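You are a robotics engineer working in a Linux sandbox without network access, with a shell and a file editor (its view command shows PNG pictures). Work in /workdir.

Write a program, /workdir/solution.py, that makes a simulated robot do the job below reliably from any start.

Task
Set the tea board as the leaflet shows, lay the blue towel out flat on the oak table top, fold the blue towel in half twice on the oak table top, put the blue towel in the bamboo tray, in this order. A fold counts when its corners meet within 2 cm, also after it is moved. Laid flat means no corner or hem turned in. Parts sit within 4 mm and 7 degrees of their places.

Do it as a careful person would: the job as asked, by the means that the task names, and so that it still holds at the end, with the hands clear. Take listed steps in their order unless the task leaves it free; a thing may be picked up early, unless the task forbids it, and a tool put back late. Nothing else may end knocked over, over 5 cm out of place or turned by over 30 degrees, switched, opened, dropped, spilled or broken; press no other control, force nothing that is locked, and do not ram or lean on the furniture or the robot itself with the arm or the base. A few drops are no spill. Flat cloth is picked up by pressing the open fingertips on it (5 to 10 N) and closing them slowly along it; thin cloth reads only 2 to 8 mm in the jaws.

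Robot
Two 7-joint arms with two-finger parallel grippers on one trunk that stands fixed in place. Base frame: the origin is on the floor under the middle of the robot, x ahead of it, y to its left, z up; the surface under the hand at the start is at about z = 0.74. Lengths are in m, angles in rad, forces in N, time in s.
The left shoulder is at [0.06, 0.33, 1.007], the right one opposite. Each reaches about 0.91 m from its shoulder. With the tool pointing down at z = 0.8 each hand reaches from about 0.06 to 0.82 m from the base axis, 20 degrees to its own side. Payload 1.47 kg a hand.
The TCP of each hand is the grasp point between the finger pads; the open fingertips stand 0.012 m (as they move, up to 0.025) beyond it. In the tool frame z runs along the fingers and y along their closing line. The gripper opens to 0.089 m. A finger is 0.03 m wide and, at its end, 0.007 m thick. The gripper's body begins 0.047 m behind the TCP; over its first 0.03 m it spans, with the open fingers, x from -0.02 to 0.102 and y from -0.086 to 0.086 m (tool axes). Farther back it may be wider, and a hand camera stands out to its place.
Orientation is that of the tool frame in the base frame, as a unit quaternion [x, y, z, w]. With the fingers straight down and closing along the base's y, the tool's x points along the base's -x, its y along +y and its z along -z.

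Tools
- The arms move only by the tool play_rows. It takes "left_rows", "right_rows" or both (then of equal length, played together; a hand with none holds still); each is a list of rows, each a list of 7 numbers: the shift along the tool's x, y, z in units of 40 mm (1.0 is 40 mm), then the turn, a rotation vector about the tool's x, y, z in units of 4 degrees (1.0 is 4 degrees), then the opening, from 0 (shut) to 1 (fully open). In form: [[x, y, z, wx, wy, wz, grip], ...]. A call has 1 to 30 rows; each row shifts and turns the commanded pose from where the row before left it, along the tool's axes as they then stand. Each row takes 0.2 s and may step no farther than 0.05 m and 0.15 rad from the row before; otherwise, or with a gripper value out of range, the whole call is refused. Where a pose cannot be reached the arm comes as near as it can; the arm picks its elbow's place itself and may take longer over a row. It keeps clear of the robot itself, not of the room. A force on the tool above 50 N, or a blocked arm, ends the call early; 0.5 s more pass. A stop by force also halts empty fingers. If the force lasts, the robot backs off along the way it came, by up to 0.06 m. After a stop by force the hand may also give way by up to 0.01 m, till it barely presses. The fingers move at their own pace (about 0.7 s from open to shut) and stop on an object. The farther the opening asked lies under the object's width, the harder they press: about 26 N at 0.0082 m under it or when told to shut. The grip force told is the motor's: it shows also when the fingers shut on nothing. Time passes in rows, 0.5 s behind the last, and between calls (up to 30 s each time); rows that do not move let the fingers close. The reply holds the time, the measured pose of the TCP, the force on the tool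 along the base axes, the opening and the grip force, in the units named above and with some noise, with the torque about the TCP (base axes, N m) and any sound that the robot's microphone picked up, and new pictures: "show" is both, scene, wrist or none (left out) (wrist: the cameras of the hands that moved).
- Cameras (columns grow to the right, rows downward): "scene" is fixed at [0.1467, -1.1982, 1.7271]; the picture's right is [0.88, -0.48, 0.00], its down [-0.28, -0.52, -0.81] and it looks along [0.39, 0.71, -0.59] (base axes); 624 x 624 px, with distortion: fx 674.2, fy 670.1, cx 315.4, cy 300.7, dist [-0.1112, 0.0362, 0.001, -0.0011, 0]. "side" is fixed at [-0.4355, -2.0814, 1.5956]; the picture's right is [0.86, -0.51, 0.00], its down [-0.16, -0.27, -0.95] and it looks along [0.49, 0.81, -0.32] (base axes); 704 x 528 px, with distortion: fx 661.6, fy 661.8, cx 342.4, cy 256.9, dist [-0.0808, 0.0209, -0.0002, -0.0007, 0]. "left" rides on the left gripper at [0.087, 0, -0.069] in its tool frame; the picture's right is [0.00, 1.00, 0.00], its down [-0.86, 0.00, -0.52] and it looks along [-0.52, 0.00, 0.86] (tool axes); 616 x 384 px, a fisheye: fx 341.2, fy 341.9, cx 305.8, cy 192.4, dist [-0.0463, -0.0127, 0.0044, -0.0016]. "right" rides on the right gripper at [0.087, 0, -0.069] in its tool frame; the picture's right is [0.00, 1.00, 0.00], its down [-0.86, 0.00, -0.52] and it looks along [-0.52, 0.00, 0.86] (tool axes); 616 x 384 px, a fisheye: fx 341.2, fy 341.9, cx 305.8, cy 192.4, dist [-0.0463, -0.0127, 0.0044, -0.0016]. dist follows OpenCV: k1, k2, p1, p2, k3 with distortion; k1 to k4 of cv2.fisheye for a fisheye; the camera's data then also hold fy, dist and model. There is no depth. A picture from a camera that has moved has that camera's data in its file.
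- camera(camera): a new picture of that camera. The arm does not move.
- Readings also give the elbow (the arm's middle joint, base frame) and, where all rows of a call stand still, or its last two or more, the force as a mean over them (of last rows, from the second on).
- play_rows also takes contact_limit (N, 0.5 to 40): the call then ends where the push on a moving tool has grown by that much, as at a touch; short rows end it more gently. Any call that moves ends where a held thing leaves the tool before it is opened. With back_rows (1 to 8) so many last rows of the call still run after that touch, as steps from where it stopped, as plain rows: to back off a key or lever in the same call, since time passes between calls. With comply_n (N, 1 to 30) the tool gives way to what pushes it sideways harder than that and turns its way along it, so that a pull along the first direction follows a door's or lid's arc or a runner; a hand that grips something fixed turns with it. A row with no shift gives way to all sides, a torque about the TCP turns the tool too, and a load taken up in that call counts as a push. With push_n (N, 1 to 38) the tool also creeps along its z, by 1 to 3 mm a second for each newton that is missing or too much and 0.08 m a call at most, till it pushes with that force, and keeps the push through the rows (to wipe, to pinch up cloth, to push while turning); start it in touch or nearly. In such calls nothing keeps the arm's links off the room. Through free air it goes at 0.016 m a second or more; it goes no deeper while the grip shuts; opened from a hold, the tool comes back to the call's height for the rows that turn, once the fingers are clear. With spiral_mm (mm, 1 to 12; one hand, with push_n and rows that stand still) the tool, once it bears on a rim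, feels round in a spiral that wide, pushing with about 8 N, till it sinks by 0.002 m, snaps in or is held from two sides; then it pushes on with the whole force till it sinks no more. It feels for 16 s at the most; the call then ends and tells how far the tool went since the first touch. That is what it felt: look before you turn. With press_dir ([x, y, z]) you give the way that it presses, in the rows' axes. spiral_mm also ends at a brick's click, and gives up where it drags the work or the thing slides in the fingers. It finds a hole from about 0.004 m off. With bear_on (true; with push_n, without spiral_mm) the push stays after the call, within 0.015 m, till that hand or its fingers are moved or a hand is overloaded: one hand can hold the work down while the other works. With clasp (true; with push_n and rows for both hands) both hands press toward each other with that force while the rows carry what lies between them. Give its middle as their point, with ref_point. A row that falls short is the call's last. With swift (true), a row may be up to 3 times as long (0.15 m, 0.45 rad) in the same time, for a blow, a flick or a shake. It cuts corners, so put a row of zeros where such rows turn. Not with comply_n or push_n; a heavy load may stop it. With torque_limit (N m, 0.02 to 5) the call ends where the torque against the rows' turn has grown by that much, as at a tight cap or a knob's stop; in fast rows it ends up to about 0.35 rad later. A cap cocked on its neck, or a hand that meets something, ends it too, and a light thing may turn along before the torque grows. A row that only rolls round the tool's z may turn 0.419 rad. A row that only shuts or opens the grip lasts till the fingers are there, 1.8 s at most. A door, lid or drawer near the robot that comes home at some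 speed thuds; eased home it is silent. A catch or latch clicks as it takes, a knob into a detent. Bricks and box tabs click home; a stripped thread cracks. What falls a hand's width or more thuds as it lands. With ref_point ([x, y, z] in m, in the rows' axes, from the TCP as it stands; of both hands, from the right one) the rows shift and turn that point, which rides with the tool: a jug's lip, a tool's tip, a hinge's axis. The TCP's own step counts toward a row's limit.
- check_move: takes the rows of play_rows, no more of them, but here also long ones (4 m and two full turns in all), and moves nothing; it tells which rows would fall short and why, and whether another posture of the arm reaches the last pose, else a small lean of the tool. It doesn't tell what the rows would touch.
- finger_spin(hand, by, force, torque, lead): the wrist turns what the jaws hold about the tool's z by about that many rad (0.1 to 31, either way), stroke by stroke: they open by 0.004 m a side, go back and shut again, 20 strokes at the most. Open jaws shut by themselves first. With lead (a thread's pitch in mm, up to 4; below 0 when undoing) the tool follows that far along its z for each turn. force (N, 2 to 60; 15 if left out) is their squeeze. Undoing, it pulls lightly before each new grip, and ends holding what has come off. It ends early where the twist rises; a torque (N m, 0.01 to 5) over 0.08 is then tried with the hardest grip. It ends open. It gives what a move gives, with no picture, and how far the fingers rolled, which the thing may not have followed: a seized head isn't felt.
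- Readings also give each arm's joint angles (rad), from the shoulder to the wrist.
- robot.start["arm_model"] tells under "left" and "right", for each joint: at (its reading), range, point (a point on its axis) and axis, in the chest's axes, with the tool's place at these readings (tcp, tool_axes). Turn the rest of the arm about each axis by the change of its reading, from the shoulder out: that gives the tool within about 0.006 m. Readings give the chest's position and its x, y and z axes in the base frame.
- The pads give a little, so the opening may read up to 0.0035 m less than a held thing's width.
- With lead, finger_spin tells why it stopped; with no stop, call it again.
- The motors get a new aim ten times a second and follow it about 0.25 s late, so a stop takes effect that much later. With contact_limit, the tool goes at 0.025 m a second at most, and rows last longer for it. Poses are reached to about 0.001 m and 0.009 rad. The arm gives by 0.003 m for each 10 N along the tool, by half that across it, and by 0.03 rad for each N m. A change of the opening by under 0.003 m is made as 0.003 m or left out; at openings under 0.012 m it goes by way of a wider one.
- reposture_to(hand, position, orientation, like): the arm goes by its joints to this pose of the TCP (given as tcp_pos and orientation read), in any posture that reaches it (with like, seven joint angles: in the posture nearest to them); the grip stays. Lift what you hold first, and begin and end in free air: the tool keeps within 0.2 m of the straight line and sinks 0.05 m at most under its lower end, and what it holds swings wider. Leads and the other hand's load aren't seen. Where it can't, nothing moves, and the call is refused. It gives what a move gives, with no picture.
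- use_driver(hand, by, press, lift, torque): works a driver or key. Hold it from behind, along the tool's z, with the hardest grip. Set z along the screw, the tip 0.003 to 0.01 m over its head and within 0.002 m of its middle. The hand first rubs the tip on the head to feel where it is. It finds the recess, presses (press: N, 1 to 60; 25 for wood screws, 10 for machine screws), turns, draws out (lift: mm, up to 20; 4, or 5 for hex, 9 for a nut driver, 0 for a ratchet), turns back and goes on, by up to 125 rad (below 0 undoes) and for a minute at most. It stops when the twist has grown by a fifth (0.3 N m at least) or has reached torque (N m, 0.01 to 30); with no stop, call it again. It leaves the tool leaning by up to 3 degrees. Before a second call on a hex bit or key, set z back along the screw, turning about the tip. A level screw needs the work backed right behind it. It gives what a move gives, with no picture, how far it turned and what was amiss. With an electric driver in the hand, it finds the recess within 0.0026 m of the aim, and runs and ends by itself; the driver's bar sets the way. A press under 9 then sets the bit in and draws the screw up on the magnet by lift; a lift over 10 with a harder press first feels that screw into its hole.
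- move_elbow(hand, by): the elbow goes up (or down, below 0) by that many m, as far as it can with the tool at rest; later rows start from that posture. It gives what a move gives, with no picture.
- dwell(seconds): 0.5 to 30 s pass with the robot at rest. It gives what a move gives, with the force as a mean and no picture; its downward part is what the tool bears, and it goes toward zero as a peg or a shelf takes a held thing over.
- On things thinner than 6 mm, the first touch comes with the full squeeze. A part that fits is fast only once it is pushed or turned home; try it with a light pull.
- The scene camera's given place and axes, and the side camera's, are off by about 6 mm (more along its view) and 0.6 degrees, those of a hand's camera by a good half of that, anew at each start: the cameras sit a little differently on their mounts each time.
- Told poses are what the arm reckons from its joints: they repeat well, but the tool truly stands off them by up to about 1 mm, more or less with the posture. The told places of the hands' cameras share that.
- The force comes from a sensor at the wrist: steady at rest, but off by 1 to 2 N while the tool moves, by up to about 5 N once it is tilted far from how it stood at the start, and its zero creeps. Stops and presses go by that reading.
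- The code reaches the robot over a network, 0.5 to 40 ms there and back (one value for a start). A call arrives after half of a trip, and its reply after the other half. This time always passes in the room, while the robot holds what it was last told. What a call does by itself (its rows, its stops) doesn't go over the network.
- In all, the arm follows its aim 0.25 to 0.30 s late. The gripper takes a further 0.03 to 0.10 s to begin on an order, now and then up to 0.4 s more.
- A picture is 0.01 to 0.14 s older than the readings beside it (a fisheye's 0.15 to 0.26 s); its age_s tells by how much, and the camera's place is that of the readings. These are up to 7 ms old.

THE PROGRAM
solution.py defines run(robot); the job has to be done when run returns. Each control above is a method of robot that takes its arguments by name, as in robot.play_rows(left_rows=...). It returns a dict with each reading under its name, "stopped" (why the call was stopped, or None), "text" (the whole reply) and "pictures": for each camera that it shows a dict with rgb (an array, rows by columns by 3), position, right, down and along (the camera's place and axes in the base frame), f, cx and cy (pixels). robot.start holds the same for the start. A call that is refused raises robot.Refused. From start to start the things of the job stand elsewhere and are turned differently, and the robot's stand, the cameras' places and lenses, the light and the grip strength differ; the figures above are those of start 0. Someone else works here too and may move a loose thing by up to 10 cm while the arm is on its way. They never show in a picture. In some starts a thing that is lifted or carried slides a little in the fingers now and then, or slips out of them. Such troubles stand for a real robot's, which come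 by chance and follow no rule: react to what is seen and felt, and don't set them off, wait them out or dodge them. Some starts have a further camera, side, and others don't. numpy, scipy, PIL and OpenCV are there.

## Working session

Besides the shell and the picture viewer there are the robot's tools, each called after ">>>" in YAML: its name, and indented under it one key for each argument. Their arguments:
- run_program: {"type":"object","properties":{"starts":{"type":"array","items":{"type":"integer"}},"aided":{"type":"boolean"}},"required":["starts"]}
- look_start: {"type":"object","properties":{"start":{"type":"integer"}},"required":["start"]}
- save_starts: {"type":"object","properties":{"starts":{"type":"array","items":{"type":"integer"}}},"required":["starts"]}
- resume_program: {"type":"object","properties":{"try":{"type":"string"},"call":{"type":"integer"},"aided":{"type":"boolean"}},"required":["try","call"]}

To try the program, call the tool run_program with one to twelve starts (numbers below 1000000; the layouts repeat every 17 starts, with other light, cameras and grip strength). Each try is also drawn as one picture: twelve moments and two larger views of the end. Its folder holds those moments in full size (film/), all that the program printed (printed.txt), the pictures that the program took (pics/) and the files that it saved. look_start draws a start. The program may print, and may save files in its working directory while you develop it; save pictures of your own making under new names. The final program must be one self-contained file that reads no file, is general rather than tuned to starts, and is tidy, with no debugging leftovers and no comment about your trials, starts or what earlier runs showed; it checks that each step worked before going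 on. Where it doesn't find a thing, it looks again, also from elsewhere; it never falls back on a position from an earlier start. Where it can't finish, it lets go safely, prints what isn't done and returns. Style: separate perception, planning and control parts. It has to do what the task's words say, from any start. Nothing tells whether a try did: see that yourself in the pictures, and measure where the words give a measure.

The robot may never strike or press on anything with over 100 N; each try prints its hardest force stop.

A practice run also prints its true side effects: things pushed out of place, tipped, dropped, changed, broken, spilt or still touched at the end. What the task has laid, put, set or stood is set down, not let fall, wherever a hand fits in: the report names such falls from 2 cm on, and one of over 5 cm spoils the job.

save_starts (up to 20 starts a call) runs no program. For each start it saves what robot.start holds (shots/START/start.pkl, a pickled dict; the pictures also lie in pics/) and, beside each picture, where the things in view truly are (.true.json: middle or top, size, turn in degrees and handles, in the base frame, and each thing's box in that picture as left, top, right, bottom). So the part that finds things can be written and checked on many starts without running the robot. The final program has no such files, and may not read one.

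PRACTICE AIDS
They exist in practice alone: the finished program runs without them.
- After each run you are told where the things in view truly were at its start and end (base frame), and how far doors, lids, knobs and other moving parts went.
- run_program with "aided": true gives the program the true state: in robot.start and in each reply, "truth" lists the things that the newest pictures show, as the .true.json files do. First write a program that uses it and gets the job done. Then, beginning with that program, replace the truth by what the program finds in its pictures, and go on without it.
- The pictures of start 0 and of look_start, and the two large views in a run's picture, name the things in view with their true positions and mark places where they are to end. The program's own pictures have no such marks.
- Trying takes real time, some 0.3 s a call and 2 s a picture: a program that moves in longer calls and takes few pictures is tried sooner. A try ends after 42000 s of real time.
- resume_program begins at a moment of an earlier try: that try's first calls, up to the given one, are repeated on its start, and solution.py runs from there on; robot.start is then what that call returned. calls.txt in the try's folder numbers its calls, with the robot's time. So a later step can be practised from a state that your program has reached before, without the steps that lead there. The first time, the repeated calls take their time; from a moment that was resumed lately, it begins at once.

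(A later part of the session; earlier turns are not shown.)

```bash
cd /workdir; cat parts/26_cloth_sight.py; cat dev/exp36.py; cat dev/wrap.py
```

```text
# ---------------------------------------------------------------- perception: the towel

SIDE = 0.295
CHECK = SIDE / 6            # from one stripe to the next


@dataclass
class Corner:
    """Where two straight stretches of the outline meet; sides are their ways from there."""
    index: int
    point: np.ndarray
    sides: np.ndarray
    missing: float          # how far the cloth stays short of the point
    chance: float           # that it is one of the towel's own four


@dataclass
class Frame:
    """The four straight edges of a spread or folded towel. Corners go counterclockwise; gaps tell
    how far the cloth stays short of each, and ragged how far the outline strays from the edges."""
    corners: np.ndarray
    gaps: np.ndarray
    ragged: float

    @property
    def sides(self):
        return np.linalg.norm(np.roll(self.corners, -1, 0) - self.corners, axis=1)

    def facing(self, way):
        """The edge that faces a way best; an edge has the number of its first corner."""
        edges = np.roll(self.corners, -1, 0) - self.corners
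        return int(np.argmax(edges @ left_of(heading(way)) / self.sides))

    def between(self, edge, share):
        """The ends of a line from an edge to the opposite one, at a share of that edge's length."""
        a, b, c, d = np.roll(self.corners, -edge, 0)
        return a + share * (b - a), d + share * (c - d)


class Cloth:
    """The towel as one picture shows it, mapped onto the plane of the table."""

    STEP = 0.0015
    PACE = 0.002            # between the points of the outline

    def __init__(self, view, z, near):
        self.view, self.z, self.low = view, z, np.asarray(near[:2]) - 0.36
        self.grid = plane_grid(self.low, self.low + 0.72, self.STEP)
        self.tones, self.seen = view.sample(at(self.grid, z + 0.002))
        blue = ndimage.binary_opening(self.seen & (self.tones[..., 2] < -0.6), np.ones((2, 2)))
        pale = self.seen & (self.tones[..., 2] < -0.25) & (ndimage.distance_transform_edt(~blue) * self.STEP < 0.012)
        self.mask = ndimage.binary_fill_holes(biggest_patch(ndimage.binary_opening(pale, np.ones((3, 3)))))
        self.area = self.mask.sum() * self.STEP ** 2
        self.found = self.area > 0.003
        self.whole = self.found and bool(self.seen[ndimage.binary_dilation(self.mask, np.ones((5, 5)))].all())
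        self.middle = self.grid[self.mask].mean(0) if self.found else np.asarray(near[:2])
        if self.found:
            self.red = self.tones[..., 0] + self.tones[..., 1]
            inside = ndimage.distance_transform_edt(self.mask) * self.STEP > 0.0095
            self.slopes = [ndimage.gaussian_filter(self.red, 1.0, order=order) * inside for order in ((1, 0), (0, 1))]
            self.outline = self._outline()
            self.along = self._chords(-7, 7)
            self.inward = turned(self.along, math.pi / 2)
            self.hem, self.level = self._look_inward()
            self.corners = self._corners()
            self.frame = self._frame()

    def at(self, image, points):
        cells = (np.asarray(points) - self.low) / self.STEP
        return ndimage.map_coordinates(image, np.moveaxis(cells, -1, 0), order=1, mode="nearest")

    def stretch(self, first, last):
        """The indices of the outline from first to last, counterclockwise."""
        return np.arange(first, first + (last - first) % len(self.outline) + 1) % len(self.outline)

    def bends(self, reach):
        """How far the outline turns to the left at each point, judged over reach points to either side."""
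        before, after = self._chords(-reach, 0), self._chords(0, reach)
        return wrap(np.arctan2(after[:, 1], after[:, 0]) - np.arctan2(before[:, 1], before[:, 0]))

    def _chords(self, first, last):
        chords = np.roll(self.outline, -last, 0) - np.roll(self.outline, -first, 0)
        return chords / np.maximum(np.linalg.norm(chords, axis=1, keepdims=True), 1e-9)

    def _outline(self):
        """Evenly spaced points round the cloth, counterclockwise."""
        line = max(cv2.findContours(self.mask.astype(np.uint8), cv2.RETR_EXTERNAL, cv2.CHAIN_APPROX_NONE)[0], key=len)
        line = ndimage.gaussian_filter1d(self.low + line[:, 0, ::-1] * self.STEP, 1.0, axis=0, mode="wrap")
        line = np.vstack([line, line[:1]])
        run = np.append(0, np.cumsum(np.linalg.norm(np.diff(line, axis=0), axis=1)))
        marks = np.arange(0, run[-1], self.PACE)
        return np.stack([np.interp(marks, run, line[:, k]) for k in (0, 1)], -1)

    def _look_inward(self):
        """How much each point of the outline looks like a hem, and how level the cloth lies there.

        The stripes meet a hem squarely and keep a check's width from it; at a fold they don't.
        Level cloth is of a deeper blue than sloping cloth.
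        """
        points = self.outline[:, None] + np.linspace(0.011, 0.034, 9)[:, None] * self.inward[:, None]
        across = sum(self.at(slope, points) * self.inward[:, k:k + 1] for k, slope in enumerate(self.slopes))
        crossings = ndimage.uniform_filter1d((across ** 2).mean(1), 21, mode="wrap")
        depth = ndimage.minimum_filter(ndimage.uniform_filter(self.tones[..., 1] + self.tones[..., 2], 3), 5)
        deepest = np.percentile(depth[self.mask], 10)
        level = np.clip(1 - (self.at(depth, points) - deepest) / 0.35, 0, 1).mean(1)
        return 1 / (1 + (crossings / 0.002) ** 2), ndimage.uniform_filter1d(level, 15, mode="wrap")

    def _corners(self):
        bends, count, corners = self.bends(16), len(self.outline), []
        for i in np.flatnonzero((bends == ndimage.maximum_filter1d(bends, 25, mode="wrap")) & (bends > 0.95)):
            arms = [self.outline[(i + sign * np.arange(6, 23)) % count] for sign in (1, -1)]
            sides = np.array([unit(arm[-5:].mean(0) - arm[:5].mean(0)) for arm in arms])
            angle = math.atan2(sides[1] @ left_of(sides[0]), sides[0] @ sides[1])
            if 0.4 < angle < 2.2:
                first, second = arms[0].mean(0), arms[1].mean(0)
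                point = first + sides[0] * np.linalg.solve(sides.T, second - first)[0]
                missing = np.linalg.norm(self.outline - point, axis=1).min()
                corners.append(Corner(int(i), point, sides, missing, self._chance(point, sides, angle, missing)))
        return corners

    def _chance(self, point, sides, angle, missing):
        """The towel's own corners are square and sharp, stick far out, and are plain blue up to
        the first stripe."""
        patch = point + plane_grid((0, 0), (0.057, 0.057), 0.002) @ sides
        red = self.at(self.red, patch)
        stripe = max(line[21:28].max() - line[6:17].max() for line in (red[:, 5:17].mean(1), red[5:17].mean(0)))
        pattern = np.hypot(*(self.at(slope, patch[5:16, 5:16]) for slope in self.slopes)).mean()
        out = norm(point - self.middle) / np.linalg.norm(self.outline - self.middle, axis=1).max()
        odds = (2.3 * stripe - 1.3 * math.log(pattern + 0.005) - 190 * missing - 2.1 * abs(angle - math.pi / 2)
                + 3.9 * out - 6.8)
        return 1 / (1 + math.exp(-odds))

    def _frame(self):
        """None, unless the cloth is roughly a rectangle."""
        box = cv2.boxPoints(cv2.minAreaRect((self.outline * 1000).astype(np.float32))).astype(float) / 1000
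        box = box if (box[2] - box[1]) @ left_of(box[1] - box[0]) > 0 else box[::-1]
        if self.area < 0.8 * norm(box[1] - box[0]) * norm(box[2] - box[1]):
            return None
        normals, offsets = [], []
        for a, b in zip(box, np.roll(box, -1, 0)):
            inward = left_of(unit(b - a))
            on_edge = (abs((self.outline - (a + b) / 2) @ unit(b - a)) < 0.38 * norm(b - a)) & (self.inward @ inward > 0.6)
            if on_edge.sum() < 10:
                return None
            line = cv2.fitLine(self.outline[on_edge].astype(np.float32), cv2.DIST_L1, 0, 1e-4, 1e-3).ravel().astype(float)
            normals.append(left_of(line[:2]) * np.sign(left_of(line[:2]) @ inward))
            offsets.append(normals[-1] @ line[2:])
        corners = np.array([np.linalg.solve([normals[i - 1], normals[i]], [offsets[i - 1], offsets[i]]) for i in range(4)])
        gaps = np.linalg.norm(self.outline[:, None] - corners, axis=-1).min(0)
        return Frame(corners, gaps, float(abs((self.outline @ np.transpose(normals) - offsets).min(1)).max()))

    def halfway(self, first, last):
        """The middle of the cloth itself between points on opposite hems. It lies at the edge
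        of the middle stripe, on the side of the hem that has a stripe of its own."""
        way, middle = unit(last - first), (first + last) / 2
        band = np.linspace(-0.018, 0.018, 19)[:, None] * left_of(way)
        shifts = np.arange(-0.02, 0.0201, 0.0005)
        teeth = shifts[:, None] + CHECK * np.arange(-1, 2)
        stripes = np.median(self.at(self.red, middle + teeth[..., None, None] * way + band), -1).sum(1)
        stripe = shifts[np.argmax(ndimage.gaussian_filter1d(stripes, 5.0, mode="nearest"))]
        blueness = self.tones[..., 0] - self.tones[..., 2]
        rim = np.arange(0.0, 0.0101, 0.001)[:, None, None] * way
        pale = [np.median(self.at(blueness, end + inward * rim + band), -1).max() for end, inward in ((first, 1), (last, -1))]
        return middle + (stripe + 0.003 * np.sign(pale[1] - pale[0])) * way

    def is_open(self, ragged=0.017):
        """Whether it lies in one layer, but for creases and curled corners."""
        return bool(self.whole and self.frame and self.area > 0.925 * SIDE ** 2 and self.frame.sides.min() > SIDE - 0.026
                    and self.frame.ragged < ragged)

    def is_flat(self, leeway=0.0075):
        return (self.is_open() and self.area > 0.97 * SIDE ** 2 and self.frame.sides.min() > SIDE - 1.5 * leeway
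                and max(self.frame.ragged, self.frame.gaps.max()) < leeway)

    def is_doubled(self):
        """Whether it lies about as if folded once."""
        sides = np.sort(self.frame.sides) if self.frame else np.zeros(4)
        return sides[2:].mean() > 0.26 and 0.11 < sides[:2].mean() < 0.18 and 0.38 < self.area / SIDE ** 2 < 0.6

    def misfit(self, length, width):
        """How far it is from a rectangle of that size. A layer that is out of line adds to the size."""
        if not (self.whole and self.frame):
            return math.inf
        sides = self.frame.sides
        return max(self.frame.ragged / 2, min(abs(sides - np.roll([length, width] * 2, shift)).max() for shift in (0, 1)))

    def moved(self, view, place, radius, z):
        """How far the outline round a place lies from where a closer view shows it."""
        near = np.linalg.norm(self.outline - place, axis=1) < radius
        offsets = np.arange(-0.02, 0.0201, 0.001)
        tones, seen = view.sample(at(self.outline[near, None] + offsets[:, None] * self.inward[near, None], z + 0.002))
        wrong = np.sum(((tones[..., 2] < -0.25) != (offsets > 0)) & seen, 1)[seen.mean(1) > 0.7] * 0.001
        return float(np.percentile(wrong, 65)) if len(wrong) else 0.0
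BUDGET = 5300
def run(robot):
    spy = Spy(robot); st = Station(spy); spy.station = st
    tea = TeaSet(st); mock = 'mock' in os.getcwd()
    try:
        if mock: MOCK_TEA(tea)
        else: tea.run()
        print('RESULT', tea_errors(spy.truth), 'real', time.time() - T0)
        spy.cloth = True
        towel = Towel(st, tea); H = towel.hands; S = {'n': 0}
        watch(towel, spy)
        look, lay_anew = towel.look, towel.lay_anew
        def limited(*a):
            if time.time() - T0 > BUDGET + 900 * (towel.stage in ('1', '2', '3')): raise Unfinished('time')
            return look(*a)
        towel.look = limited
        def anew(*planners):
            S['n'] += 1
            def named(p):
                def g(*a):
                    r = p(*a)
                    if r: print('LAY', S['n'], getattr(p, 'func', p).__name__, 'OVER' if getattr(p, 'keywords', {}).get('turn_over') else '')
                    return r
                return g
            return lay_anew(*map(named, planners))
        towel.lay_anew = anew
        def after(name, tag):
            f = getattr(H, name)
            def g(*a, **kw):
                r = f(*a, **kw)
                if towel.stage in ('1', '2', '3'): [snap(st, h, towel.stage + tag) for h in H.hands]
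                return r
            setattr(H, name, g)
        towel.stage = ''
        for name in ('pinch', 'hang', 'scoop', 'turn_over', 'nip'): after(name, name)
        def corners_meet(depth):
            hand, A, cloth = towel.folder, towel.arms, towel.cloth
            depths = (0.055, 0.024, 0.013, 0.010, 0.007)
            c = max(cloth.frame.corners, key=lambda c: c @ heading(towel.open_side)); d = unit(cloth.frame.corners.mean(0) - c)
            print('CORNER', towel.stage, c.round(4).tolist(), round(angle_of(d), 3), 'D', worst(spy), cloth.frame.corners.round(4).tolist(), towel_text(spy))
            poses = plan_pats(cloth, towel.open_side, hand, towel.around, A.pose(hand).yaw, depths)
            if not (poses and st.travel({hand: poses[0].shifted(0.05 * UP), OTHER[hand]: st.home(OTHER[hand], H.ASIDE)}, {hand: 0.0}, rest=1, ceiling=0.15)):
                print('   no probe', bool(poses)); return True
            out = []
            for s, pose in zip(depths, poses):
                out.append('%.2f/%.1f' % (1000 * (H.pat(hand, pose) - st.z), A.force(hand)[2]))
                if s in (0.024, 0.010): print('   pressed', s, towel_text(spy))
            H.lift_off()
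            m = c + 0.03 * d; st.travel({hand: looking_at(at(m, st.z), 0.2, allowed_yaw(hand, at(m, st.z), A.pose(hand).yaw), 0.6)}, rest=2); snap(st, hand, towel.stage + 'top')
            print('PROBE', towel.stage, c.round(4).tolist(), round(angle_of(d), 3), ' '.join(out), 'D', worst(spy), towel_text(spy))
            return True
        towel.corners_meet = corners_meet
        def step(name, stage, tag, size):
            f = getattr(towel, name)
            def g():
                if stage == '1':
                    print('SPREAD call', spy.n, towel_text(spy))
                towel.stage = stage; ok = f()
                if not ok and stage != '1' and towel.cloth.misfit(SIDE / 2, SIDE / 2) < 0.025 and 0 < worst(spy) < 45: corners_meet(0)
                towel.stage = ''
                print(tag, ok, worst(spy, stage == '1'), 'call', spy.n, 'misfit %.1f' % (1000 * towel.cloth.misfit(size, SIDE / 2)), towel_text(spy))
                return ok or (stage == '2' and 0 < worst(spy) < 30)
            setattr(towel, name, g)
        step('fold_once', '1', 'FOLD1', SIDE); step('fold_again', '2', 'FOLD2', SIDE / 2); step('stow', '3', 'STOWED', SIDE / 2)
        while True:
            towel.run(); print('DONE real', time.time() - T0)
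            if mock or time.time() - T0 > BUDGET - 1200: break
            towel.look(0.01); towel.loosen()
    except Exception as e:
        print(traceback.format_exc() if not isinstance(e, Unfinished) else ''); print('FAILED', repr(e))
    st.withdraw()
    print('real', time.time() - T0)

import os, time, json, pickle, glob as _glob, traceback, builtins
T0 = time.time()
START = int(os.getcwd().split('start')[-1].split('_')[0]) if 'start' in os.getcwd() else -1
np.set_printoptions(suppress=True, precision=4, linewidth=200)
def print(*a):
    with open('log.txt', 'a') as f: builtins.print(*a, file=f)
class Spy:
    def __init__(s, robot):
        s.r = robot; s.start = robot.start; s.Refused = robot.Refused; s.n = 0; s.last = robot.start; s.truth = robot.start.get('truth'); s.station = None; s.cloth = False
    def __getattr__(s, name):
        def call(**kw):
            s.n += 1
            try: r = getattr(s.r, name)(**kw)
            except s.Refused as e:
                print('REFUSED', s.n, name, e); raise
            if r.get('truth'): s.truth = r['truth']
            who = [f.name for f in traceback.extract_stack()[:-1] if f.name not in ('call', 'play', 'move', 'go', '<module>', 'run', '<listcomp>')][-3:]
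            if name == 'camera' and kw['camera'] in ('scene', 'side'):
                pass
            elif name == 'camera':
                f = sorted(_glob.glob('pics/*.png'))[-1]
                h = kw['camera']
                json.dump({'opening': s.last.get(h + '_opening'), 'tcp': s.last.get(h + '_tcp_pos'), 'quat': s.last.get(h + '_orientation'), 'truth': r.get('truth'), 'who': who, 'call': s.n,
                           'mount': list(s.station.mounts[h]) if s.station and h in s.station.mounts else None, 'z': s.station.z if s.station else 0.74}, open(f[:-4] + '.meta', 'w'))
                with open('trace.txt', 'a') as o: o.write('%d camera %s %s\n' % (s.n, f, '/'.join(who)))
            elif 'time' in r:
                s.last = r
                line = '%d t=%.1f real=%.0f %s %s' % (s.n, r['time'], time.time() - T0, '/'.join(who), (r['stopped'] or '')[:110])
                for h in ('left', 'right'):
                    if h + '_rows' in kw or kw.get('hand') == h:
                        line += ' | %s %s F%s op%.4f M%s ff%.0f q %s' % (h[0], r[h + '_tcp_pos'], r[h + '_force'], r[h + '_opening'], r[h + '_moment'], r[h + '_finger_force'], ' '.join('%.1f' % q for q in r[h + '_joint angles']))
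                extra = [l for l in r['text'].split('\n') if not l.startswith(('left_', 'right_', 'chest', 'time', 'left joints', 'right joints', 'stopped'))]
                if extra and name != 'move_elbow': line += ' !! ' + ' '.join(extra)[:200]
                t = s.towel()
                if t and s.cloth: line += '\n        towel %s open %.2f top %.3f' % (t['own_corners'], t['lies_open'], t['top_z'])
                with open('trace.txt', 'a') as o: o.write(line + '\n')
            return r
        return call
    def towel(s):
        for t in s.truth or []:
            if 'towel' in t['name']: return t
def tea_errors(truth):
    get = lambda n: [t for t in truth if t['name'] == n]
    if not get('tea board'): return 'no board'
    b = get('tea board')[0]; B = Board(at(b['centre'][:2], 0.74), math.radians(b['yaw'])); out = []
    for n in ('clay teapot', 'tea infuser', 'teapot lid'):
        for t in get(n): out.append('%s %.1f z%.3f t%s' % (n[-3:], 1000 * norm(np.array(t['centre'][:2]) - B.point(POT_SEAT)[:2]), t['foot_top_z'][0], t['tilt']) + (' yaw%d' % np.degrees(wrap(math.radians(t['yaw'] - b['yaw']))) if 'clay' in n else ''))
    for t in get('tea cup'): out.append('cup %.1f z%.3f t%s' % (1000 * min(norm(np.array(t['centre'][:2]) - B.point(s)[:2]) for s in CUP_SEATS), t['foot_top_z'][0], t['tilt']))
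    return ' | '.join(out)
def save_state(towel, spy):
    st, tea = towel.station, towel.tea
    os.makedirs('state', exist_ok=True)
    pickle.dump({'mounts': st.mounts, 'top': st.table.top, 'seen': st.table.seen, 'oak': st.table.oak, 'other': st.table.other, 'fold': towel.fold, 'open_side': towel.open_side, 'yaw': dict(st.arms.yaw), 'grip': dict(st.arms.grip), 'board': (tea.board.middle, tea.board.yaw),
                 'placed': [(t.kind.name, t.foot, t.spout) for t in tea.placed], 'tray': towel.tray and (towel.tray.middle, towel.tray.yaw), 'place': towel.place,
                 'last': {k: v for k, v in spy.last.items() if k not in ('pictures', 'truth')}}, open('state/%d.pkl' % spy.n, 'wb'))
def load_state(path, spy):
    d = pickle.load(open(path, 'rb')); spy.start = spy.last = {**d['last'], **{k: v for k, v in spy.start.items() if k != 'stopped'}}
    st = Station(spy); spy.station = st; tea = TeaSet(st)
    st.mounts = d['mounts']; st.table.top, st.table.seen = d['top'], d['seen']; st.arms.yaw, st.arms.grip = d['yaw'], d['grip']
    tea.board = Board(*d['board']); tea.placed = [Thing({k.name: k for k in (POT, INFUSER, LID, CUP)}[n], f, 1.0, s) for n, f, s in d['placed']]
    towel = Towel(st, tea); towel.tray = d['tray'] and Tray(*d['tray']); towel.place = d['place']
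    st.table.oak, st.table.other = d.get('oak', d['top'] * 1.0), d.get('other', (d['seen'] & ~d['top']) * 1.0); towel.fold = d.get('fold', 0.0); towel.open_side = d.get('open_side', 0.0)
    return st, tea, towel
def towel_text(spy):
    t = spy.towel()
    if not t: return 'no truth'
    C = np.array(t['own_corners']); d = lambda i, j: 1000 * norm(C[i] - C[j])
    return 'open %.2f top %.3f  d01 %.0f d12 %.0f d23 %.0f d30 %.0f d02 %.0f d13 %.0f %s' % (t['lies_open'], t['top_z'], d(0, 1), d(1, 2), d(2, 3), d(3, 0), d(0, 2), d(1, 3), C.round(3).tolist())
def snap(st, hand, tag):
    st.view(hand); print('   SNAP', tag, sorted(_glob.glob('pics/*.png'))[-1], st.arms.opening(hand), towel_text(st.robot))
def watch(towel, spy):
    look, take, H = towel.look, towel.take, towel.hands
    def looked(*a):
        look(*a); c = towel.cloth; save_state(towel, spy); F = c.frame
        print('LOOK call %d t %.0f real %.0f area %.2f whole %d open %d flat %d %s |' % (spy.n, spy.last['time'], time.time() - T0, c.area / SIDE ** 2, c.whole, c.is_open(), c.is_flat(),
              'sides %s gaps %s rag %.0f' % (np.round(F.sides * 1000).astype(int), np.round(F.gaps * 1000).astype(int), F.ragged * 1000) if F else ''), towel_text(spy))
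    def taken(grasp):
        text = {h: (k.point.round(3).tolist(), round(math.degrees(k.way)), round(float(grasp.yaws[h]), 2)) for h, k in grasp.holds.items()}
        ok = take(grasp)
        print('  TAKE', ok, 'turn %.2f merit %.3f' % (grasp.turn, grasp.merit), text)
        return ok
    def logged(obj, name, text):
        f = getattr(obj, name)
        def g(*a, **kw):
            r = f(*a, **kw); print('   ', name, r, text(*a)); return r
        setattr(obj, name, g)
    towel.look, towel.take = looked, taken
    ops = lambda *a: '%s call %d' % ({h: towel.arms.opening(h) for h in H.hands}, spy.n)
    logged(H, 'smooth', lambda g: '%s %s' % ({h: (k.point.round(3).tolist(), round(math.degrees(k.way))) for h, k in g.holds.items()}, towel_text(spy)))
    logged(H, 'hang', lambda lay, *a: 'lay %s way %d merit %.3f lean %.2f %s' % (lay.middle.round(3), math.degrees(lay.way), lay.merit, getattr(lay, 'first_lean', 0), towel_text(spy)))
    logged(H, 'lay_down', lambda *a: towel_text(spy))
    logged(H, 'draw', lambda *a: towel_text(spy))
    logged(H, 'smooth_hem', lambda g: '%s %s' % ({h: (k.point.round(3).tolist(), round(math.degrees(k.way))) for h, k in g.holds.items()}, towel_text(spy)))
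    for name in ('pinch', 'scoop', 'nip'): logged(H, name, ops)
    logged(towel, 'still_there', lambda *a: '')
    logged(towel, 'come_to_scoop', lambda h, f: str(f))
    logged(H, 'turn_over', lambda *a: towel_text(spy))
def worst(spy, pairs=False):
    t = spy.towel()
    if not t: return -1
    C = np.array(t['own_corners']); D = 1000 * np.linalg.norm(C[:, None] - C, axis=-1)
    return round(min(max(D[0, 1], D[2, 3]), max(D[1, 2], D[0, 3])) if pairs else D.max(), 1)
def close_up(towel, point, tag, distance=0.14, tilt=-0.35, out=None):
    """dev: the right (or left) camera looks at a point from the side that out names"""
    st = towel.station; best = None
    for hand in SHOULDER:
        for turn in (0, 0.4, -0.4, 0.8, -0.8):
            for k in (-1, 0, 1):
                yaw = wrap(out + math.pi + turn) + 2 * math.pi * k
                pose = looking_at(at(point, towel.z + 0.005), distance, yaw, tilt)
                if allowed_yaw(hand, pose.p, yaw) == yaw and 0.3 < arm_stretch(hand, pose) < 0.62 and hand_room(pose, MAX_OPENING, towel.around.clutter) > 0.008:
                    cost = abs(turn) + 0.3 * (hand == 'left') + 0.02 * abs(yaw - st.arms.pose(hand).yaw)
                    if best is None or cost < best[0]: best = (cost, hand, pose)
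    if best is None: return print('   no close-up', tag)
    _, hand, pose = best
    if best[0] > 0.25: print('   close-up compromise', tag, hand, round(best[0], 2))
    st.travel({hand: pose, OTHER[hand]: st.home(OTHER[hand], 0.22)}, {hand: MAX_OPENING}, rest=2, ceiling=0.15); snap(st, hand, tag)
```

```bash
cd /workdir; for d in runs/047_start*; do echo $d; grep -E "^(FOLD1|FOLD2|STOWED|DONE|FAILED)" $d/log.txt | cut -c1-60; done; cat dev/seq.py; cat dev/pin.py
```

```text
runs/047_start2256
FOLD1 True 7.3 call 243 misfit 9.2 open 0.48 top 0.781  d01 
FOLD2 True 13.9 call 270 misfit 6.6 open 0.26 top 0.757  d01
STOWED True 11.5 call 296 misfit 4.7 open 0.27 top 0.759  d0
DONE real 3514.961398124695
FOLD1 True 9.0 call 379 misfit 8.1 open 0.49 top 0.781  d01 
FOLD2 True 13.5 call 407 misfit 4.0 open 0.26 top 0.758  d01
STOWED True 10.1 call 433 misfit 4.2 open 0.26 top 0.760  d0
DONE real 5900.081238269806
runs/047_start2274
FAILED Unfinished('time')
runs/047_start2292
FOLD1 True 32.0 call 185 misfit 7.7 open 0.50 top 0.782  d01
FOLD2 True 18.1 call 215 misfit 2.2 open 0.27 top 0.758  d01
STOWED True 28.1 call 271 misfit 10.4 open 0.26 top 0.765  d
DONE real 2750.985401391983
FOLD1 True 30.2 call 377 misfit 11.3 open 0.48 top 0.783  d0
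FOLD2 True 32.0 call 404 misfit 7.7 open 0.26 top 0.771  d01
STOWED False 46.5 call 435 misfit 7.7 open 0.27 top 0.772  d
FAILED Unfinished('time')
runs/047_start2310
FOLD1 True 5.1 call 203 misfit 5.1 open 0.50 top 0.770  d01 
FOLD2 True 24.4 call 233 misfit 5.6 open 0.27 top 0.758  d01
STOWED True 13.6 call 259 misfit 4.9 open 0.26 top 0.763  d0
DONE real 2841.3434245586395
FAILED Unfinished('time')
runs/047_start2328
FOLD1 True 7.5 call 169 misfit 6.3 open 0.50 top 0.773  d01 
FOLD2 True 14.0 call 196 misfit 3.4 open 0.25 top 0.759  d01
STOWED True 8.3 call 222 misfit 3.3 open 0.26 top 0.761  d01
DONE real 2571.747994661331
FOLD1 True 2.4 call 327 misfit 6.6 open 0.50 top 0.767  d01 
FOLD2 True 16.2 call 355 misfit 4.7 open 0.27 top 0.758  d01
STOWED True 6.7 call 380 misfit 3.7 open 0.27 top 0.763  d01
DONE real 5680.711482286453
runs/047_start2346
FOLD1 True 11.4 call 193 misfit 6.6 open 0.50 top 0.767  d01
FOLD2 True 23.2 call 221 misfit 4.0 open 0.26 top 0.759  d01
STOWED True 12.7 call 247 misfit 3.8 open 0.26 top 0.762  d0
DONE real 2921.6278114318848
FAILED Unfinished('time')
runs/047_start2364
FOLD1 False 277.1 call 194 misfit 129.3 open 0.91 top 0.756 
FAILED Unfinished('time')
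runs/047_start2382
FAILED Unfinished('time')
runs/047_start2400
FOLD1 True 14.8 call 325 misfit 11.7 open 0.49 top 0.792  d0
FOLD2 True 17.2 call 352 misfit 6.9 open 0.27 top 0.759  d01
STOWED True 10.7 call 381 misfit 3.1 open 0.26 top 0.760  d0
DONE real 4673.844670057297
runs/047_start2419
FOLD1 True 11.6 call 296 misfit 6.3 open 0.49 top 0.777  d01
FOLD2 True 14.5 call 323 misfit 4.6 open 0.25 top 0.763  d01
STOWED True 12.8 call 349 misfit 5.3 open 0.26 top 0.766  d0
DONE real 4858.875510215759
runs/047_start2438
FOLD1 True 10.1 call 220 misfit 9.4 open 0.49 top 0.777  d01
FOLD2 True 23.7 call 247 misfit 4.4 open 0.26 top 0.758  d01
STOWED True 13.2 call 291 misfit 4.7 open 0.26 top 0.762  d0
DONE real 3555.4299397468567
FAILED Unfinished('time')
runs/047_start2457
FOLD1 True 7.1 call 182 misfit 4.4 open 0.49 top 0.767  d01 
FOLD2 False 155.5 call 196 misfit inf open 0.31 top 0.776  d
FOLD1 False 279.1 call 283 misfit 135.7 open 0.92 top 0.754 
FAILED Unfinished('time')
"""per-start action sequences"""
import sys, glob, re
for run in sys.argv[1:]:
  for f in sorted(glob.glob(f'/workdir/runs/{run}_start*/log.txt')):
    out = []
    for l in open(f):
        if l.startswith('LAY'): out.append({'plan_one_hand_spread': '1', 'plan_two_hand_spread': '2', 'plan_peel': 'P', 'plan_unfold': 'U'}[l.split()[2]] + 'o' * ('OVER' in l))
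        elif l.startswith('  TAKE False'): out[-1] += 'x'
        elif l.startswith('    hang False'): out[-1] += '!'
        elif l.startswith('    smooth_hem'): out.append('h')
        elif l.startswith('    smooth'): out.append('s')
        elif l.startswith('LOOK'):
            g = re.search(r'gaps \[(.*?)\]', l); a = float(re.search(r'area (\S+)', l).group(1))
            t = '%d' % (100 * a) + ('/%d' % max(map(int, g.group(1).split())) if g and a > .8 else '')
            if out: out[-1] += ':' + t
            else: out.append(t)
        elif l.startswith(('SPREAD', 'FOLD', 'STOWED')): out.append('[' + (l.split()[0][0] + l.split()[0][-1] + ' ' + ' '.join(l.split()[1:3]) if l[1] != 'P' else 'FLAT') + ']')
        elif l.startswith('DONE'): out.append('<%d>\n     ' % float(l.split()[-1]))
    print(f[-12:-8], ' '.join(out))
"""first-fold pinches: offset from the true middle line vs jaw reading"""
import sys, glob, re, numpy as np
def C(l): return np.array(eval(l[l.rindex('[['):])) * 1000 - [0, 0, 740]
rows = []
for run in sys.argv[1:]:
    for r in sorted(glob.glob('/workdir/runs/%s_start*' % run)):
        on = False
        for l in open(r + '/log.txt'):
            if l.startswith('SPREAD') and '[[' in l: on, F, k, ops = True, C(l), 0, None
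            elif on and l.startswith('LOOK') and '[[' in l: N = C(l)
            elif on and l.startswith('    pinch'): ops = eval(re.search(r'\{.*\}', l).group(0))
            elif on and l.startswith('   SNAP 1pinch') and '[[' in l: P = C(l)
            elif on and l.startswith('  TAKE') and ops:
                holds = eval(l[l.index('{'):].replace('np.float64', ''))
                if k == 0:
                    for h, (p, way, yaw) in holds.items():
                        p = np.array(p) * 1000; d = np.array([np.cos(np.radians(way)), np.sin(np.radians(way))])
                        o = np.argsort(abs((F[:, :2] - p) @ [-d[1], d[0]]))[:2]; o = o[np.argsort((F[o, :2] - p) @ d)]
                        off = (p - F[o, :2].mean(0)) @ d; inset = abs((F[o, :2].mean(0) - p) @ [-d[1], d[0]])
                        mv = (P[o, :2] - F[o, :2]) @ d
                        rows.append((ops[h] * 1000, r[-13:].split('/')[-1], h[0], off, inset, np.linalg.norm(F[o[0], :2] - F[o[1], :2]), F[o, 2], mv, o))
                k += 1; ops = None
            elif l.startswith('FOLD1'): on = False
rows.sort(key=lambda r: r[0])
bad = [r for r in rows if r[0] > 4]; good = [r for r in rows if r[0] <= 4]
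print(len(rows), 'bad', len(bad))
for name, g in (('good', good), ('bad', bad)):
    print(name, 'abs off %.1f' % np.mean([abs(r[3]) for r in g]), 'inset %.1f' % np.mean([r[4] for r in g]), 'len %.1f' % np.mean([r[5] for r in g]), 'left', np.mean([r[2] == 'l' for r in g]).round(2))
for r in bad: print('%.1f %s %s off %.1f inset %.0f len %.0f' % r[:6], r[6].round(), r[7].round(), r[8])
print(np.round(sorted(r[3] for r in good)).astype(int)); print(np.round([r[0] for r in good], 1))
print(np.round(sorted(r[5] for r in good)).astype(int))
```

```bash
cd /workdir; ls runs | tail -5; grep -h "pinch" runs/048*/trace.txt runs/049*/trace.txt | cut -c1-420 | tail -22
```

```text
047_start2419
047_start2438
047_start2457
048_start2382
049_start2382
185 t=332.6 real=1426 pinch/touch_down/_call  | l [0.478, -0.1257, 0.7903] F[-0.2, 1.2, 0.4] op0.0483 M[-0.19, -0.02, 0.02] ff0 q 0.8 0.7 0.0 1.5 -0.1 0.9 0.8 | r [0.2392, -0.1246, 0.7912] F[-0.3, -0.3, -0.3] op0.0476 M[0.05, -0.03, 0.0] ff0 q 0.7 -0.3 0.2 3.0 0.2 0.5 0.6
186 t=334.1 real=1434 pinch/touch_down/_call  | l [0.4796, -0.1276, 0.7702] F[-0.5, 1.0, 4.3] op0.0486 M[-0.36, -0.03, 0.0] ff1 q 0.8 0.8 0.0 1.5 -0.1 0.9 0.8 | r [0.2388, -0.1243, 0.7667] F[-0.3, -0.2, 0.1] op0.0476 M[0.04, -0.02, 0.01] ff0 q 0.7 -0.2 0.2 3.0 0.2 0.3 0.6
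187 t=339.1 real=1479 pinch/jaws/_call  | l [0.48, -0.1268, 0.7658] F[-0.5, 1.8, 7.1] op0.0024 M[0.05, 0.0, 0.03] ff27 q 0.8 0.8 0.0 1.5 -0.1 0.9 0.8 | r [0.2411, -0.1227, 0.766] F[0.7, -0.7, 6.2] op0.0024 M[0.11, -0.01, -0.01] ff25 q 0.7 -0.2 0.2 3.0 0.2 0.3 0.6
217 t=389.0 real=1724 pinch/touch_down/_call  | l [0.3851, 0.1346, 0.7905] F[-0.1, 0.5, -0.1] op0.0437 M[-0.07, -0.01, 0.02] ff0 q 0.1 0.1 0.4 2.6 -0.0 0.5 2.1 | r [0.3886, -0.1097, 0.7906] F[-0.1, -0.2, -0.6] op0.0441 M[0.03, -0.01, 0.01] ff0 q 0.5 0.1 0.1 2.5 -0.0 0.5 -1.0
218 t=390.5 real=1729 pinch/touch_down/_call  | l [0.3852, 0.1347, 0.7679] F[0.0, 0.3, 0.1] op0.0437 M[-0.05, 0.01, 0.03] ff0 q 0.1 0.1 0.4 2.6 -0.1 0.5 2.2 | r [0.3886, -0.1096, 0.7685] F[0.1, -0.4, -0.2] op0.0441 M[0.06, 0.03, 0.01] ff0 q 0.5 0.2 0.1 2.5 -0.1 0.5 -0.9
219 t=394.5 real=1751 pinch/jaws/_call  | l [0.3865, 0.1337, 0.7667] F[-1.2, 0.2, 7.1] op0.0189 M[0.01, 0.06, 0.03] ff1 q 0.1 0.1 0.4 2.6 -0.1 0.4 2.2 | r [0.3898, -0.1093, 0.7669] F[-1.1, 0.0, 7.5] op0.0185 M[-0.03, 0.1, -0.01] ff0 q 0.5 0.2 0.1 2.5 -0.1 0.5 -0.9
220 t=395.3 real=1755 g/pinch/_call  | l [0.3853, 0.1348, 0.7688] F[-0.3, 0.6, 0.0] op0.0185 M[-0.09, -0.04, 0.02] ff0 q 0.1 0.1 0.4 2.6 -0.1 0.4 2.2 | r [0.3883, -0.1099, 0.7679] F[0.0, -0.1, -0.3] op0.0178 M[0.02, 0.01, 0.01] ff0 q 0.5 0.2 0.1 2.5 -0.1 0.5 -0.9
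221 t=396.9 real=1764 pinch/jaws/_call stopped in row 2 (left hand): the held thing left the tool; the commanded pose is now the measured one | l [0.3853, 0.1347, 0.7688] F[-0.1, 0.2, 0.2] op0.0073 M[-0.03, 0.0, 0.02] ff0 q 0.1 0.1 0.4 2.6 -0.1 0.4 2.2 | r [0.3885, -0.1097, 0.7687] F[-0.1, 0.0, -0.4] op0.0063 M[0.0, 0.0, 0.0] ff0 q 0.5 0.2 0.1 2.5 -0.1 0.5 -0.9
185 t=333.8 real=20 pinch/touch_down/_call  | l [0.4787, -0.1266, 0.7918] F[-0.4, 0.5, 0.6] op0.0483 M[-0.09, -0.06, 0.02] ff0 q 0.8 0.7 0.0 1.5 -0.1 0.9 0.8 | r [0.2406, -0.1248, 0.7912] F[-0.3, -0.3, -0.3] op0.0476 M[0.04, -0.03, 0.01] ff0 q 0.7 -0.3 0.2 2.9 0.2 0.5 0.7
186 t=335.4 real=27 pinch/touch_down/_call  | l [0.4783, -0.1248, 0.7655] F[-0.4, 0.9, 0.0] op0.0483 M[-0.1, -0.05, 0.01] ff0 q 0.8 0.8 0.0 1.5 -0.1 0.9 0.8 | r [0.241, -0.1243, 0.7673] F[-0.4, -0.2, 0.1] op0.0479 M[0.03, -0.04, 0.0] ff0 q 0.6 -0.2 0.2 3.0 0.2 0.4 0.6
187 t=344.4 real=98 pinch/jaws/_call  | l [0.4808, -0.1261, 0.766] F[0.3, 1.8, 5.6] op0.0066 M[-0.04, -0.11, 0.02] ff3 q 0.8 0.8 0.0 1.5 -0.1 0.9 0.8 | r [0.2418, -0.1228, 0.7662] F[-0.1, -1.2, 6.3] op0.0024 M[0.08, -0.03, -0.01] ff26 q 0.7 -0.2 0.2 3.0 0.2 0.3 0.6
```

```bash
cd /workdir; python3 dev/seq.py 047; cat dev/exp37.py; grep -E "LOOK|LAY|TAKE" runs/048*/log.txt | cut -c1-200
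```

```text
2256 26 2:72 2:94/5 h:97/6 2:97/8 h:100/8 2:98/8 2:99/7 [FLAT]:53 [F1 True 7.3]:26 [F2 True 13.9]:26 [SD True 11.5] <3514>
     :26 U:28:28 2:87/31 2:100/8 s:101/5 [FLAT]:53 [F1 True 9.0]:26 [F2 True 13.5]:25 [SD True 10.1] <5900>
     
2274 30 2:87/7 2:86/8 2:92/7 2:98/12 h:100/13 s:100/11 2o:99/14 s:98/12 2:101/9 2:98/7 2:99/11 2o:96/7 2:100/14 h:102/15 2:96/9 2:99/10 h:101/17 2o!:53 1
2292 30 2:90/26 2:99/6 [FLAT]:51 [F1 True 32.0]:25 [F2 True 18.1]:25:26 [SD True 28.1] <2750>
     :26 U:51:51 2:83/13 2:99/5 2:99/4 [FLAT]:97/6x:52 [F1 True 30.2]:26 [F2 True 32.0]:26:26:26 [SD False 46.5] U
2310 26 2:92/31 2:98/7 2:101/7 [FLAT]:52 [F1 True 5.1]:26 [F2 True 24.4]:25 [SD True 13.6] <2841>
     :25 U:56:56 2:81 2:97/12 2:93/12x 2:98/13 h:99/25 s:96/20 2o!:60 1
2328 22 2:64 2:99/7 [FLAT]:52 [F1 True 7.5]:26 [F2 True 14.0]:26 [SD True 8.3] <2571>
     :26 U:52:52 2:71 2:97/20 2:97/6 h:99/5 [FLAT]:52 [F1 True 2.4]:26 [F2 True 16.2]:25 [SD True 6.7] <5680>
     
2346 28 2:76 2:97/7 [FLAT]:96/7x:52 [F1 True 11.4]:26 [F2 True 23.2]:26 [SD True 12.7] <2921>
     :26 U:38:38 2:44 2:47 2:95/31 s:96/31 s:98/28 2
2364 27 2:85/30 2:97/14 h:98/16 s:99/7 [FLAT]:94/9x:91/13x [F1 False 277.1] U:44 2:65 2:92/36 2:92/36 2o:94/17 h:97/13 h:95/14 s:98/16 s:95/12 2:95/10 h:98/12 s:99/13 s:100/14 2!:98/13 h:98/15 s:99/15 s:97/11 2
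2382 28 2:89/45 2:98/14 s:99/13 2:99/14 h:101/14 s:101/13 2:99/14 s:100/13 2o:97/17 h:97/16 h:98/16 s:98/9 h:97/9 h:96/13 s:97/8 2:97/18 h:98/17 h:99/20 2o:100/16 s:100/12 2:98/12 h:100/13 s:101/12 2:97/12 h:98/12 h
2400 24 2:45 2:64 2:96/7 h:96/5 h:95/5 h:96/14 h:96/8 h:96/7 h:97/16 2:98/9 s:100/9 s:100/4 [FLAT]:53 [F1 True 14.8]:26 [F2 True 17.2]:26 [SD True 10.7] <4673>
     
2419 33 2:92/22 2!:50 2:52 1:64 2:73 2:94/15 h:95/12 h:95/12 s:97/6 2:99/8 s:99/4 [FLAT]:51 [F1 True 11.6]:26 [F2 True 14.5]:26 [SD True 12.8] <4858>
     
2438 22 2:32 2:44 2:99/7 2:99/7 [FLAT]:52 [F1 True 10.1]:26 [F2 True 23.7]:25 [SD True 13.2] <3555>
     :26 U:49:48 2:86/37 2:96/22 h:98/19 2o:98/6 2
2457 27 2:50 2:98/9 s:100/3 [FLAT]:52 [F1 True 7.1]:31 [F2 False 155.5] U:42 2:43 2:67 2:98/2 [FLAT]:94/6x [F1 False 279.1] U:45 2:54 2:97/13 s:96/13 h
def run(robot):
    spy = Spy(robot); spy.n = 179; spy.cloth = True
    st, tea, towel = load_state('/workdir/runs/047_start2382/state/179.pkl', spy)
    watch(towel, spy); H = towel.hands
    try:
        towel.look()
        lay_down = H.lay_down
        def staged(lay, speed):
            if not isinstance(lay, CombLay): return lay_down(lay, speed)
            track, leans = lay.track() + st.z * UP, lay.leans()
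            print('edge', towel.around.inland_at(track[:, :2]), track)
            for a, b in ((0, 2), (2, 4), (4, 6)):
                ok = H.carry(track[a:b], leans=leans[a:b], slack=0.004 * (a == 0), speed=speed); print('   stage', b, ok, towel_text(spy))
                pass
                if not ok: return False
            return True
        H.lay_down = staged
        print('COMB', towel.lay_anew(plan_combing))
        done = []
        while not towel.cloth.is_flat() and len(done) < 2 and towel.smooth(0.0075, done): pass
        if towel.cloth.is_flat():
            pinch = H.pinch
            def seen(g):
                r = pinch(g); [snap(st, h, 'pinch') for h in H.hands]; return r
            H.pinch = seen
            print('FOLD1', towel.fold_once(), worst(spy, True))
    except Exception as e:
        print(traceback.format_exc())
    print('real', time.time() - T0)
LOOK call 181 t 326 real 1412 area 0.99 whole 1 open 1 flat 0 sides [287 295 291 298] gaps [ 6  0 13  3] rag 9 | open 1.00 top 0.752  d01 285 d12 295 d23 269 d30 280 d02 414 d13 383 [[0.501, -0.139, 0
  TAKE True turn 1.58 merit 0.002 {'right': ([0.239, -0.124], 94, -3.08), 'left': ([0.478, -0.125], 86, 3.08)}
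LOOK call 204 t 365 real 1658 area 0.98 whole 1 open 1 flat 0 sides [297 295 286 286] gaps [8 6 4 6] rag 5 | open 0.97 top 0.752  d01 264 d12 292 d23 290 d30 286 d02 396 d13 404 [[0.54, 0.127, 0.741],
LOOK call 213 t 383 real 1713 area 0.99 whole 1 open 1 flat 1 sides [292 290 292 298] gaps [6 2 7 4] rag 5 | open 0.99 top 0.753  d01 274 d12 295 d23 293 d30 293 d02 403 d13 414 [[0.538, 0.14, 0.741],
LOOK call 225 t 403 real 1780 area 0.91 whole 1 open 0 flat 0 sides [297 271 295 262] gaps [4 7 6 3] rag 5 | open 0.90 top 0.756  d01 283 d12 269 d23 292 d30 261 d02 388 d13 394 [[0.518, 0.153, 0.741]
  TAKE False turn -0.01 merit 0.004 {'right': ([0.388, -0.11], 180, -1.57), 'left': ([0.385, 0.134], 179, 4.69)}
```

```bash
cd /workdir; ls dev; cat dev/stk.py | head -40; grep -h -E "^(CORNER|PROBE) 2" runs/047_start2310/log.txt runs/047_start2346/log.txt runs/047_start2438/log.txt | cut -c1-420; grep -n "OVERSHOOT" -r old/parts_047 | head
```

```text
ana13.py
base0.py
cam.py
cfeat.py
close.py
corners.py
dbg.py
ears.py
earseq.py
exp1.py
exp10.py
exp11.py
exp12.py
exp13.py
exp14.py
exp15.py
exp16.py
exp17.py
exp18.py
exp19.py
exp2.py
exp20.py
exp21.py
exp22.py
exp23.py
exp24.py
exp25.py
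exp26.py
exp27.py
exp28.py
exp29.py
exp3.py
exp30.py
exp31.py
exp32.py
exp33.py
exp34.py
exp35.py
exp36.py
exp37.py
exp4.py
exp5.py
exp6.py
exp7.py
exp8.py
exp9.py
f1.py
f1b.py
f2.py
folds.py
frames.py
gather.py
held.py
hems.py
jumps.py
kites.py
last.py
lays.py
lib.py
logs.sh
maps.py
mock.py
mont.py
moves.py
pin.py
plaid.py
plancheck.py
scoops.py
seq.py
shifts.py
snaps.py
snaps.sh
stacks.py
stage.py
states.py
stk.py
sum.py
t_fold.py
t_tray.py
tags.py
tr.py
trans.py
traymoves.py
wrap.py
"""own corners relative to the frame corner (u along x-ish side, v along y-ish side), before and after pats"""
import sys, glob, re, json, numpy as np
for run in sys.argv[1:]:
  for f in sorted(glob.glob(f'/workdir/runs/{run}_start*/log.txt')):
    L = open(f).read().split('\n')
    for i, l in enumerate(L):
        if l.startswith('CORNER'):
            parts = re.findall(r'\[\[.*?\]\]', l); F = np.array(json.loads(parts[0])); C0 = np.array(json.loads(parts[1]))
            c = np.array(json.loads(re.search(r'\[[^\[\]]*\]', l).group(0)))
            pr = [x for x in L[i:i + 8] if x.startswith('PROBE')]
            if not pr: continue
            C1 = np.array(json.loads(pr[0][pr[0].index('[['):]))
            k = np.argmin(np.linalg.norm(F - c, axis=1)); e = [F[k - 1] - c, F[(k + 1) % 4] - c]; e.sort(key=lambda v: -abs(v[0])); n = [np.linalg.norm(v) for v in e]
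            S = np.sort(np.linalg.norm(np.roll(F, 1, 0) - F, axis=1))
            def show(C):
                D = 1000 * np.linalg.norm(C[:, None] - C, axis=-1).max()
                return 'D%4.1f ' % D + ' '.join('(%3.0f %3.0f %2.0f)' % (1000 * (p[:2] - c) @ e[0] / n[0], 1000 * (p[:2] - c) @ e[1] / n[1], 1000 * (p[2] - .74)) for p in C)
            h = [float(x.split('/')[0]) for x in pr[0].split() if '/' in x]
            print(f[-12:-8], l.split()[1], 'w%3.0f l%3.0f' % (1000 * n[0], 1000 * n[1]), show(C0), '|', show(C1), '|', ' '.join('%.1f' % (x - 5 * (l.split()[1] == '3')) for x in h))
CORNER 2 [0.3669, -0.0161] 0.763 D 23.9 [[0.3669, -0.0161], [0.5158, -0.0202], [0.5158, 0.1294], [0.374, 0.1343]] open 0.27 top 0.758  d01 23 d12 3 d23 23 d30 4 d02 22 d13 24 [[0.377, -0.018, 0.754], [0.372, 0.0, 0.741], [0.369, -0.001, 0.742], [0.373, -0.02, 0.754]]
PROBE 2 [0.3669, -0.0161] 0.763 3.10/4.3 3.70/4.3 2.70/5.0 1.80/5.2 1.40/5.3 D 24.4 open 0.27 top 0.758  d01 23 d12 3 d23 23 d30 4 d02 22 d13 24 [[0.376, -0.021, 0.75], [0.373, 0.0, 0.741], [0.37, -0.001, 0.742], [0.373, -0.023, 0.749]]
CORNER 2 [0.4267, -0.1259] 0.797 D 21.4 [[0.4267, -0.1259], [0.5722, -0.1283], [0.5722, 0.0231], [0.4267, 0.0256]] open 0.26 top 0.759  d01 7 d12 21 d23 9 d30 14 d02 18 d13 17 [[0.432, -0.109, 0.741], [0.426, -0.105, 0.741], [0.429, -0.126, 0.744], [0.427, -0.119, 0.75]]
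PROBE 2 [0.4267, -0.1259] 0.797 3.10/4.7 3.30/4.4 2.80/5.5 2.20/4.6 1.50/4.5 D 23.2 open 0.26 top 0.759  d01 7 d12 23 d23 9 d30 14 d02 19 d13 17 [[0.432, -0.109, 0.741], [0.426, -0.105, 0.742], [0.429, -0.128, 0.742], [0.427, -0.121, 0.747]]
CORNER 2 [0.3236, -0.0179] 0.789 D 23.3 [[0.3236, -0.0179], [0.4703, -0.0179], [0.4746, 0.1313], [0.325, 0.134]] open 0.26 top 0.759  d01 23 d12 8 d23 18 d30 7 d02 22 d13 21 [[0.333, -0.021, 0.748], [0.33, 0.001, 0.741], [0.323, -0.003, 0.741], [0.327, -0.018, 0.75]]
PROBE 2 [0.3236, -0.0179] 0.789 3.30/5.0 3.70/4.5 2.80/4.7 2.20/5.2 1.50/5.1 D 23.7 open 0.26 top 0.758  d01 24 d12 9 d23 19 d30 6 d02 23 d13 22 [[0.333, -0.023, 0.746], [0.33, 0.0, 0.741], [0.322, -0.004, 0.741], [0.327, -0.021, 0.747]]
old/parts_047/44_cloth_plan.py:430:    OVERSHOOT = 0.002                   # the upper half slides back a little when it is moved
old/parts_047/44_cloth_plan.py:449:        end = self.over - 0.009 - self.far - self.OVERSHOOT
```

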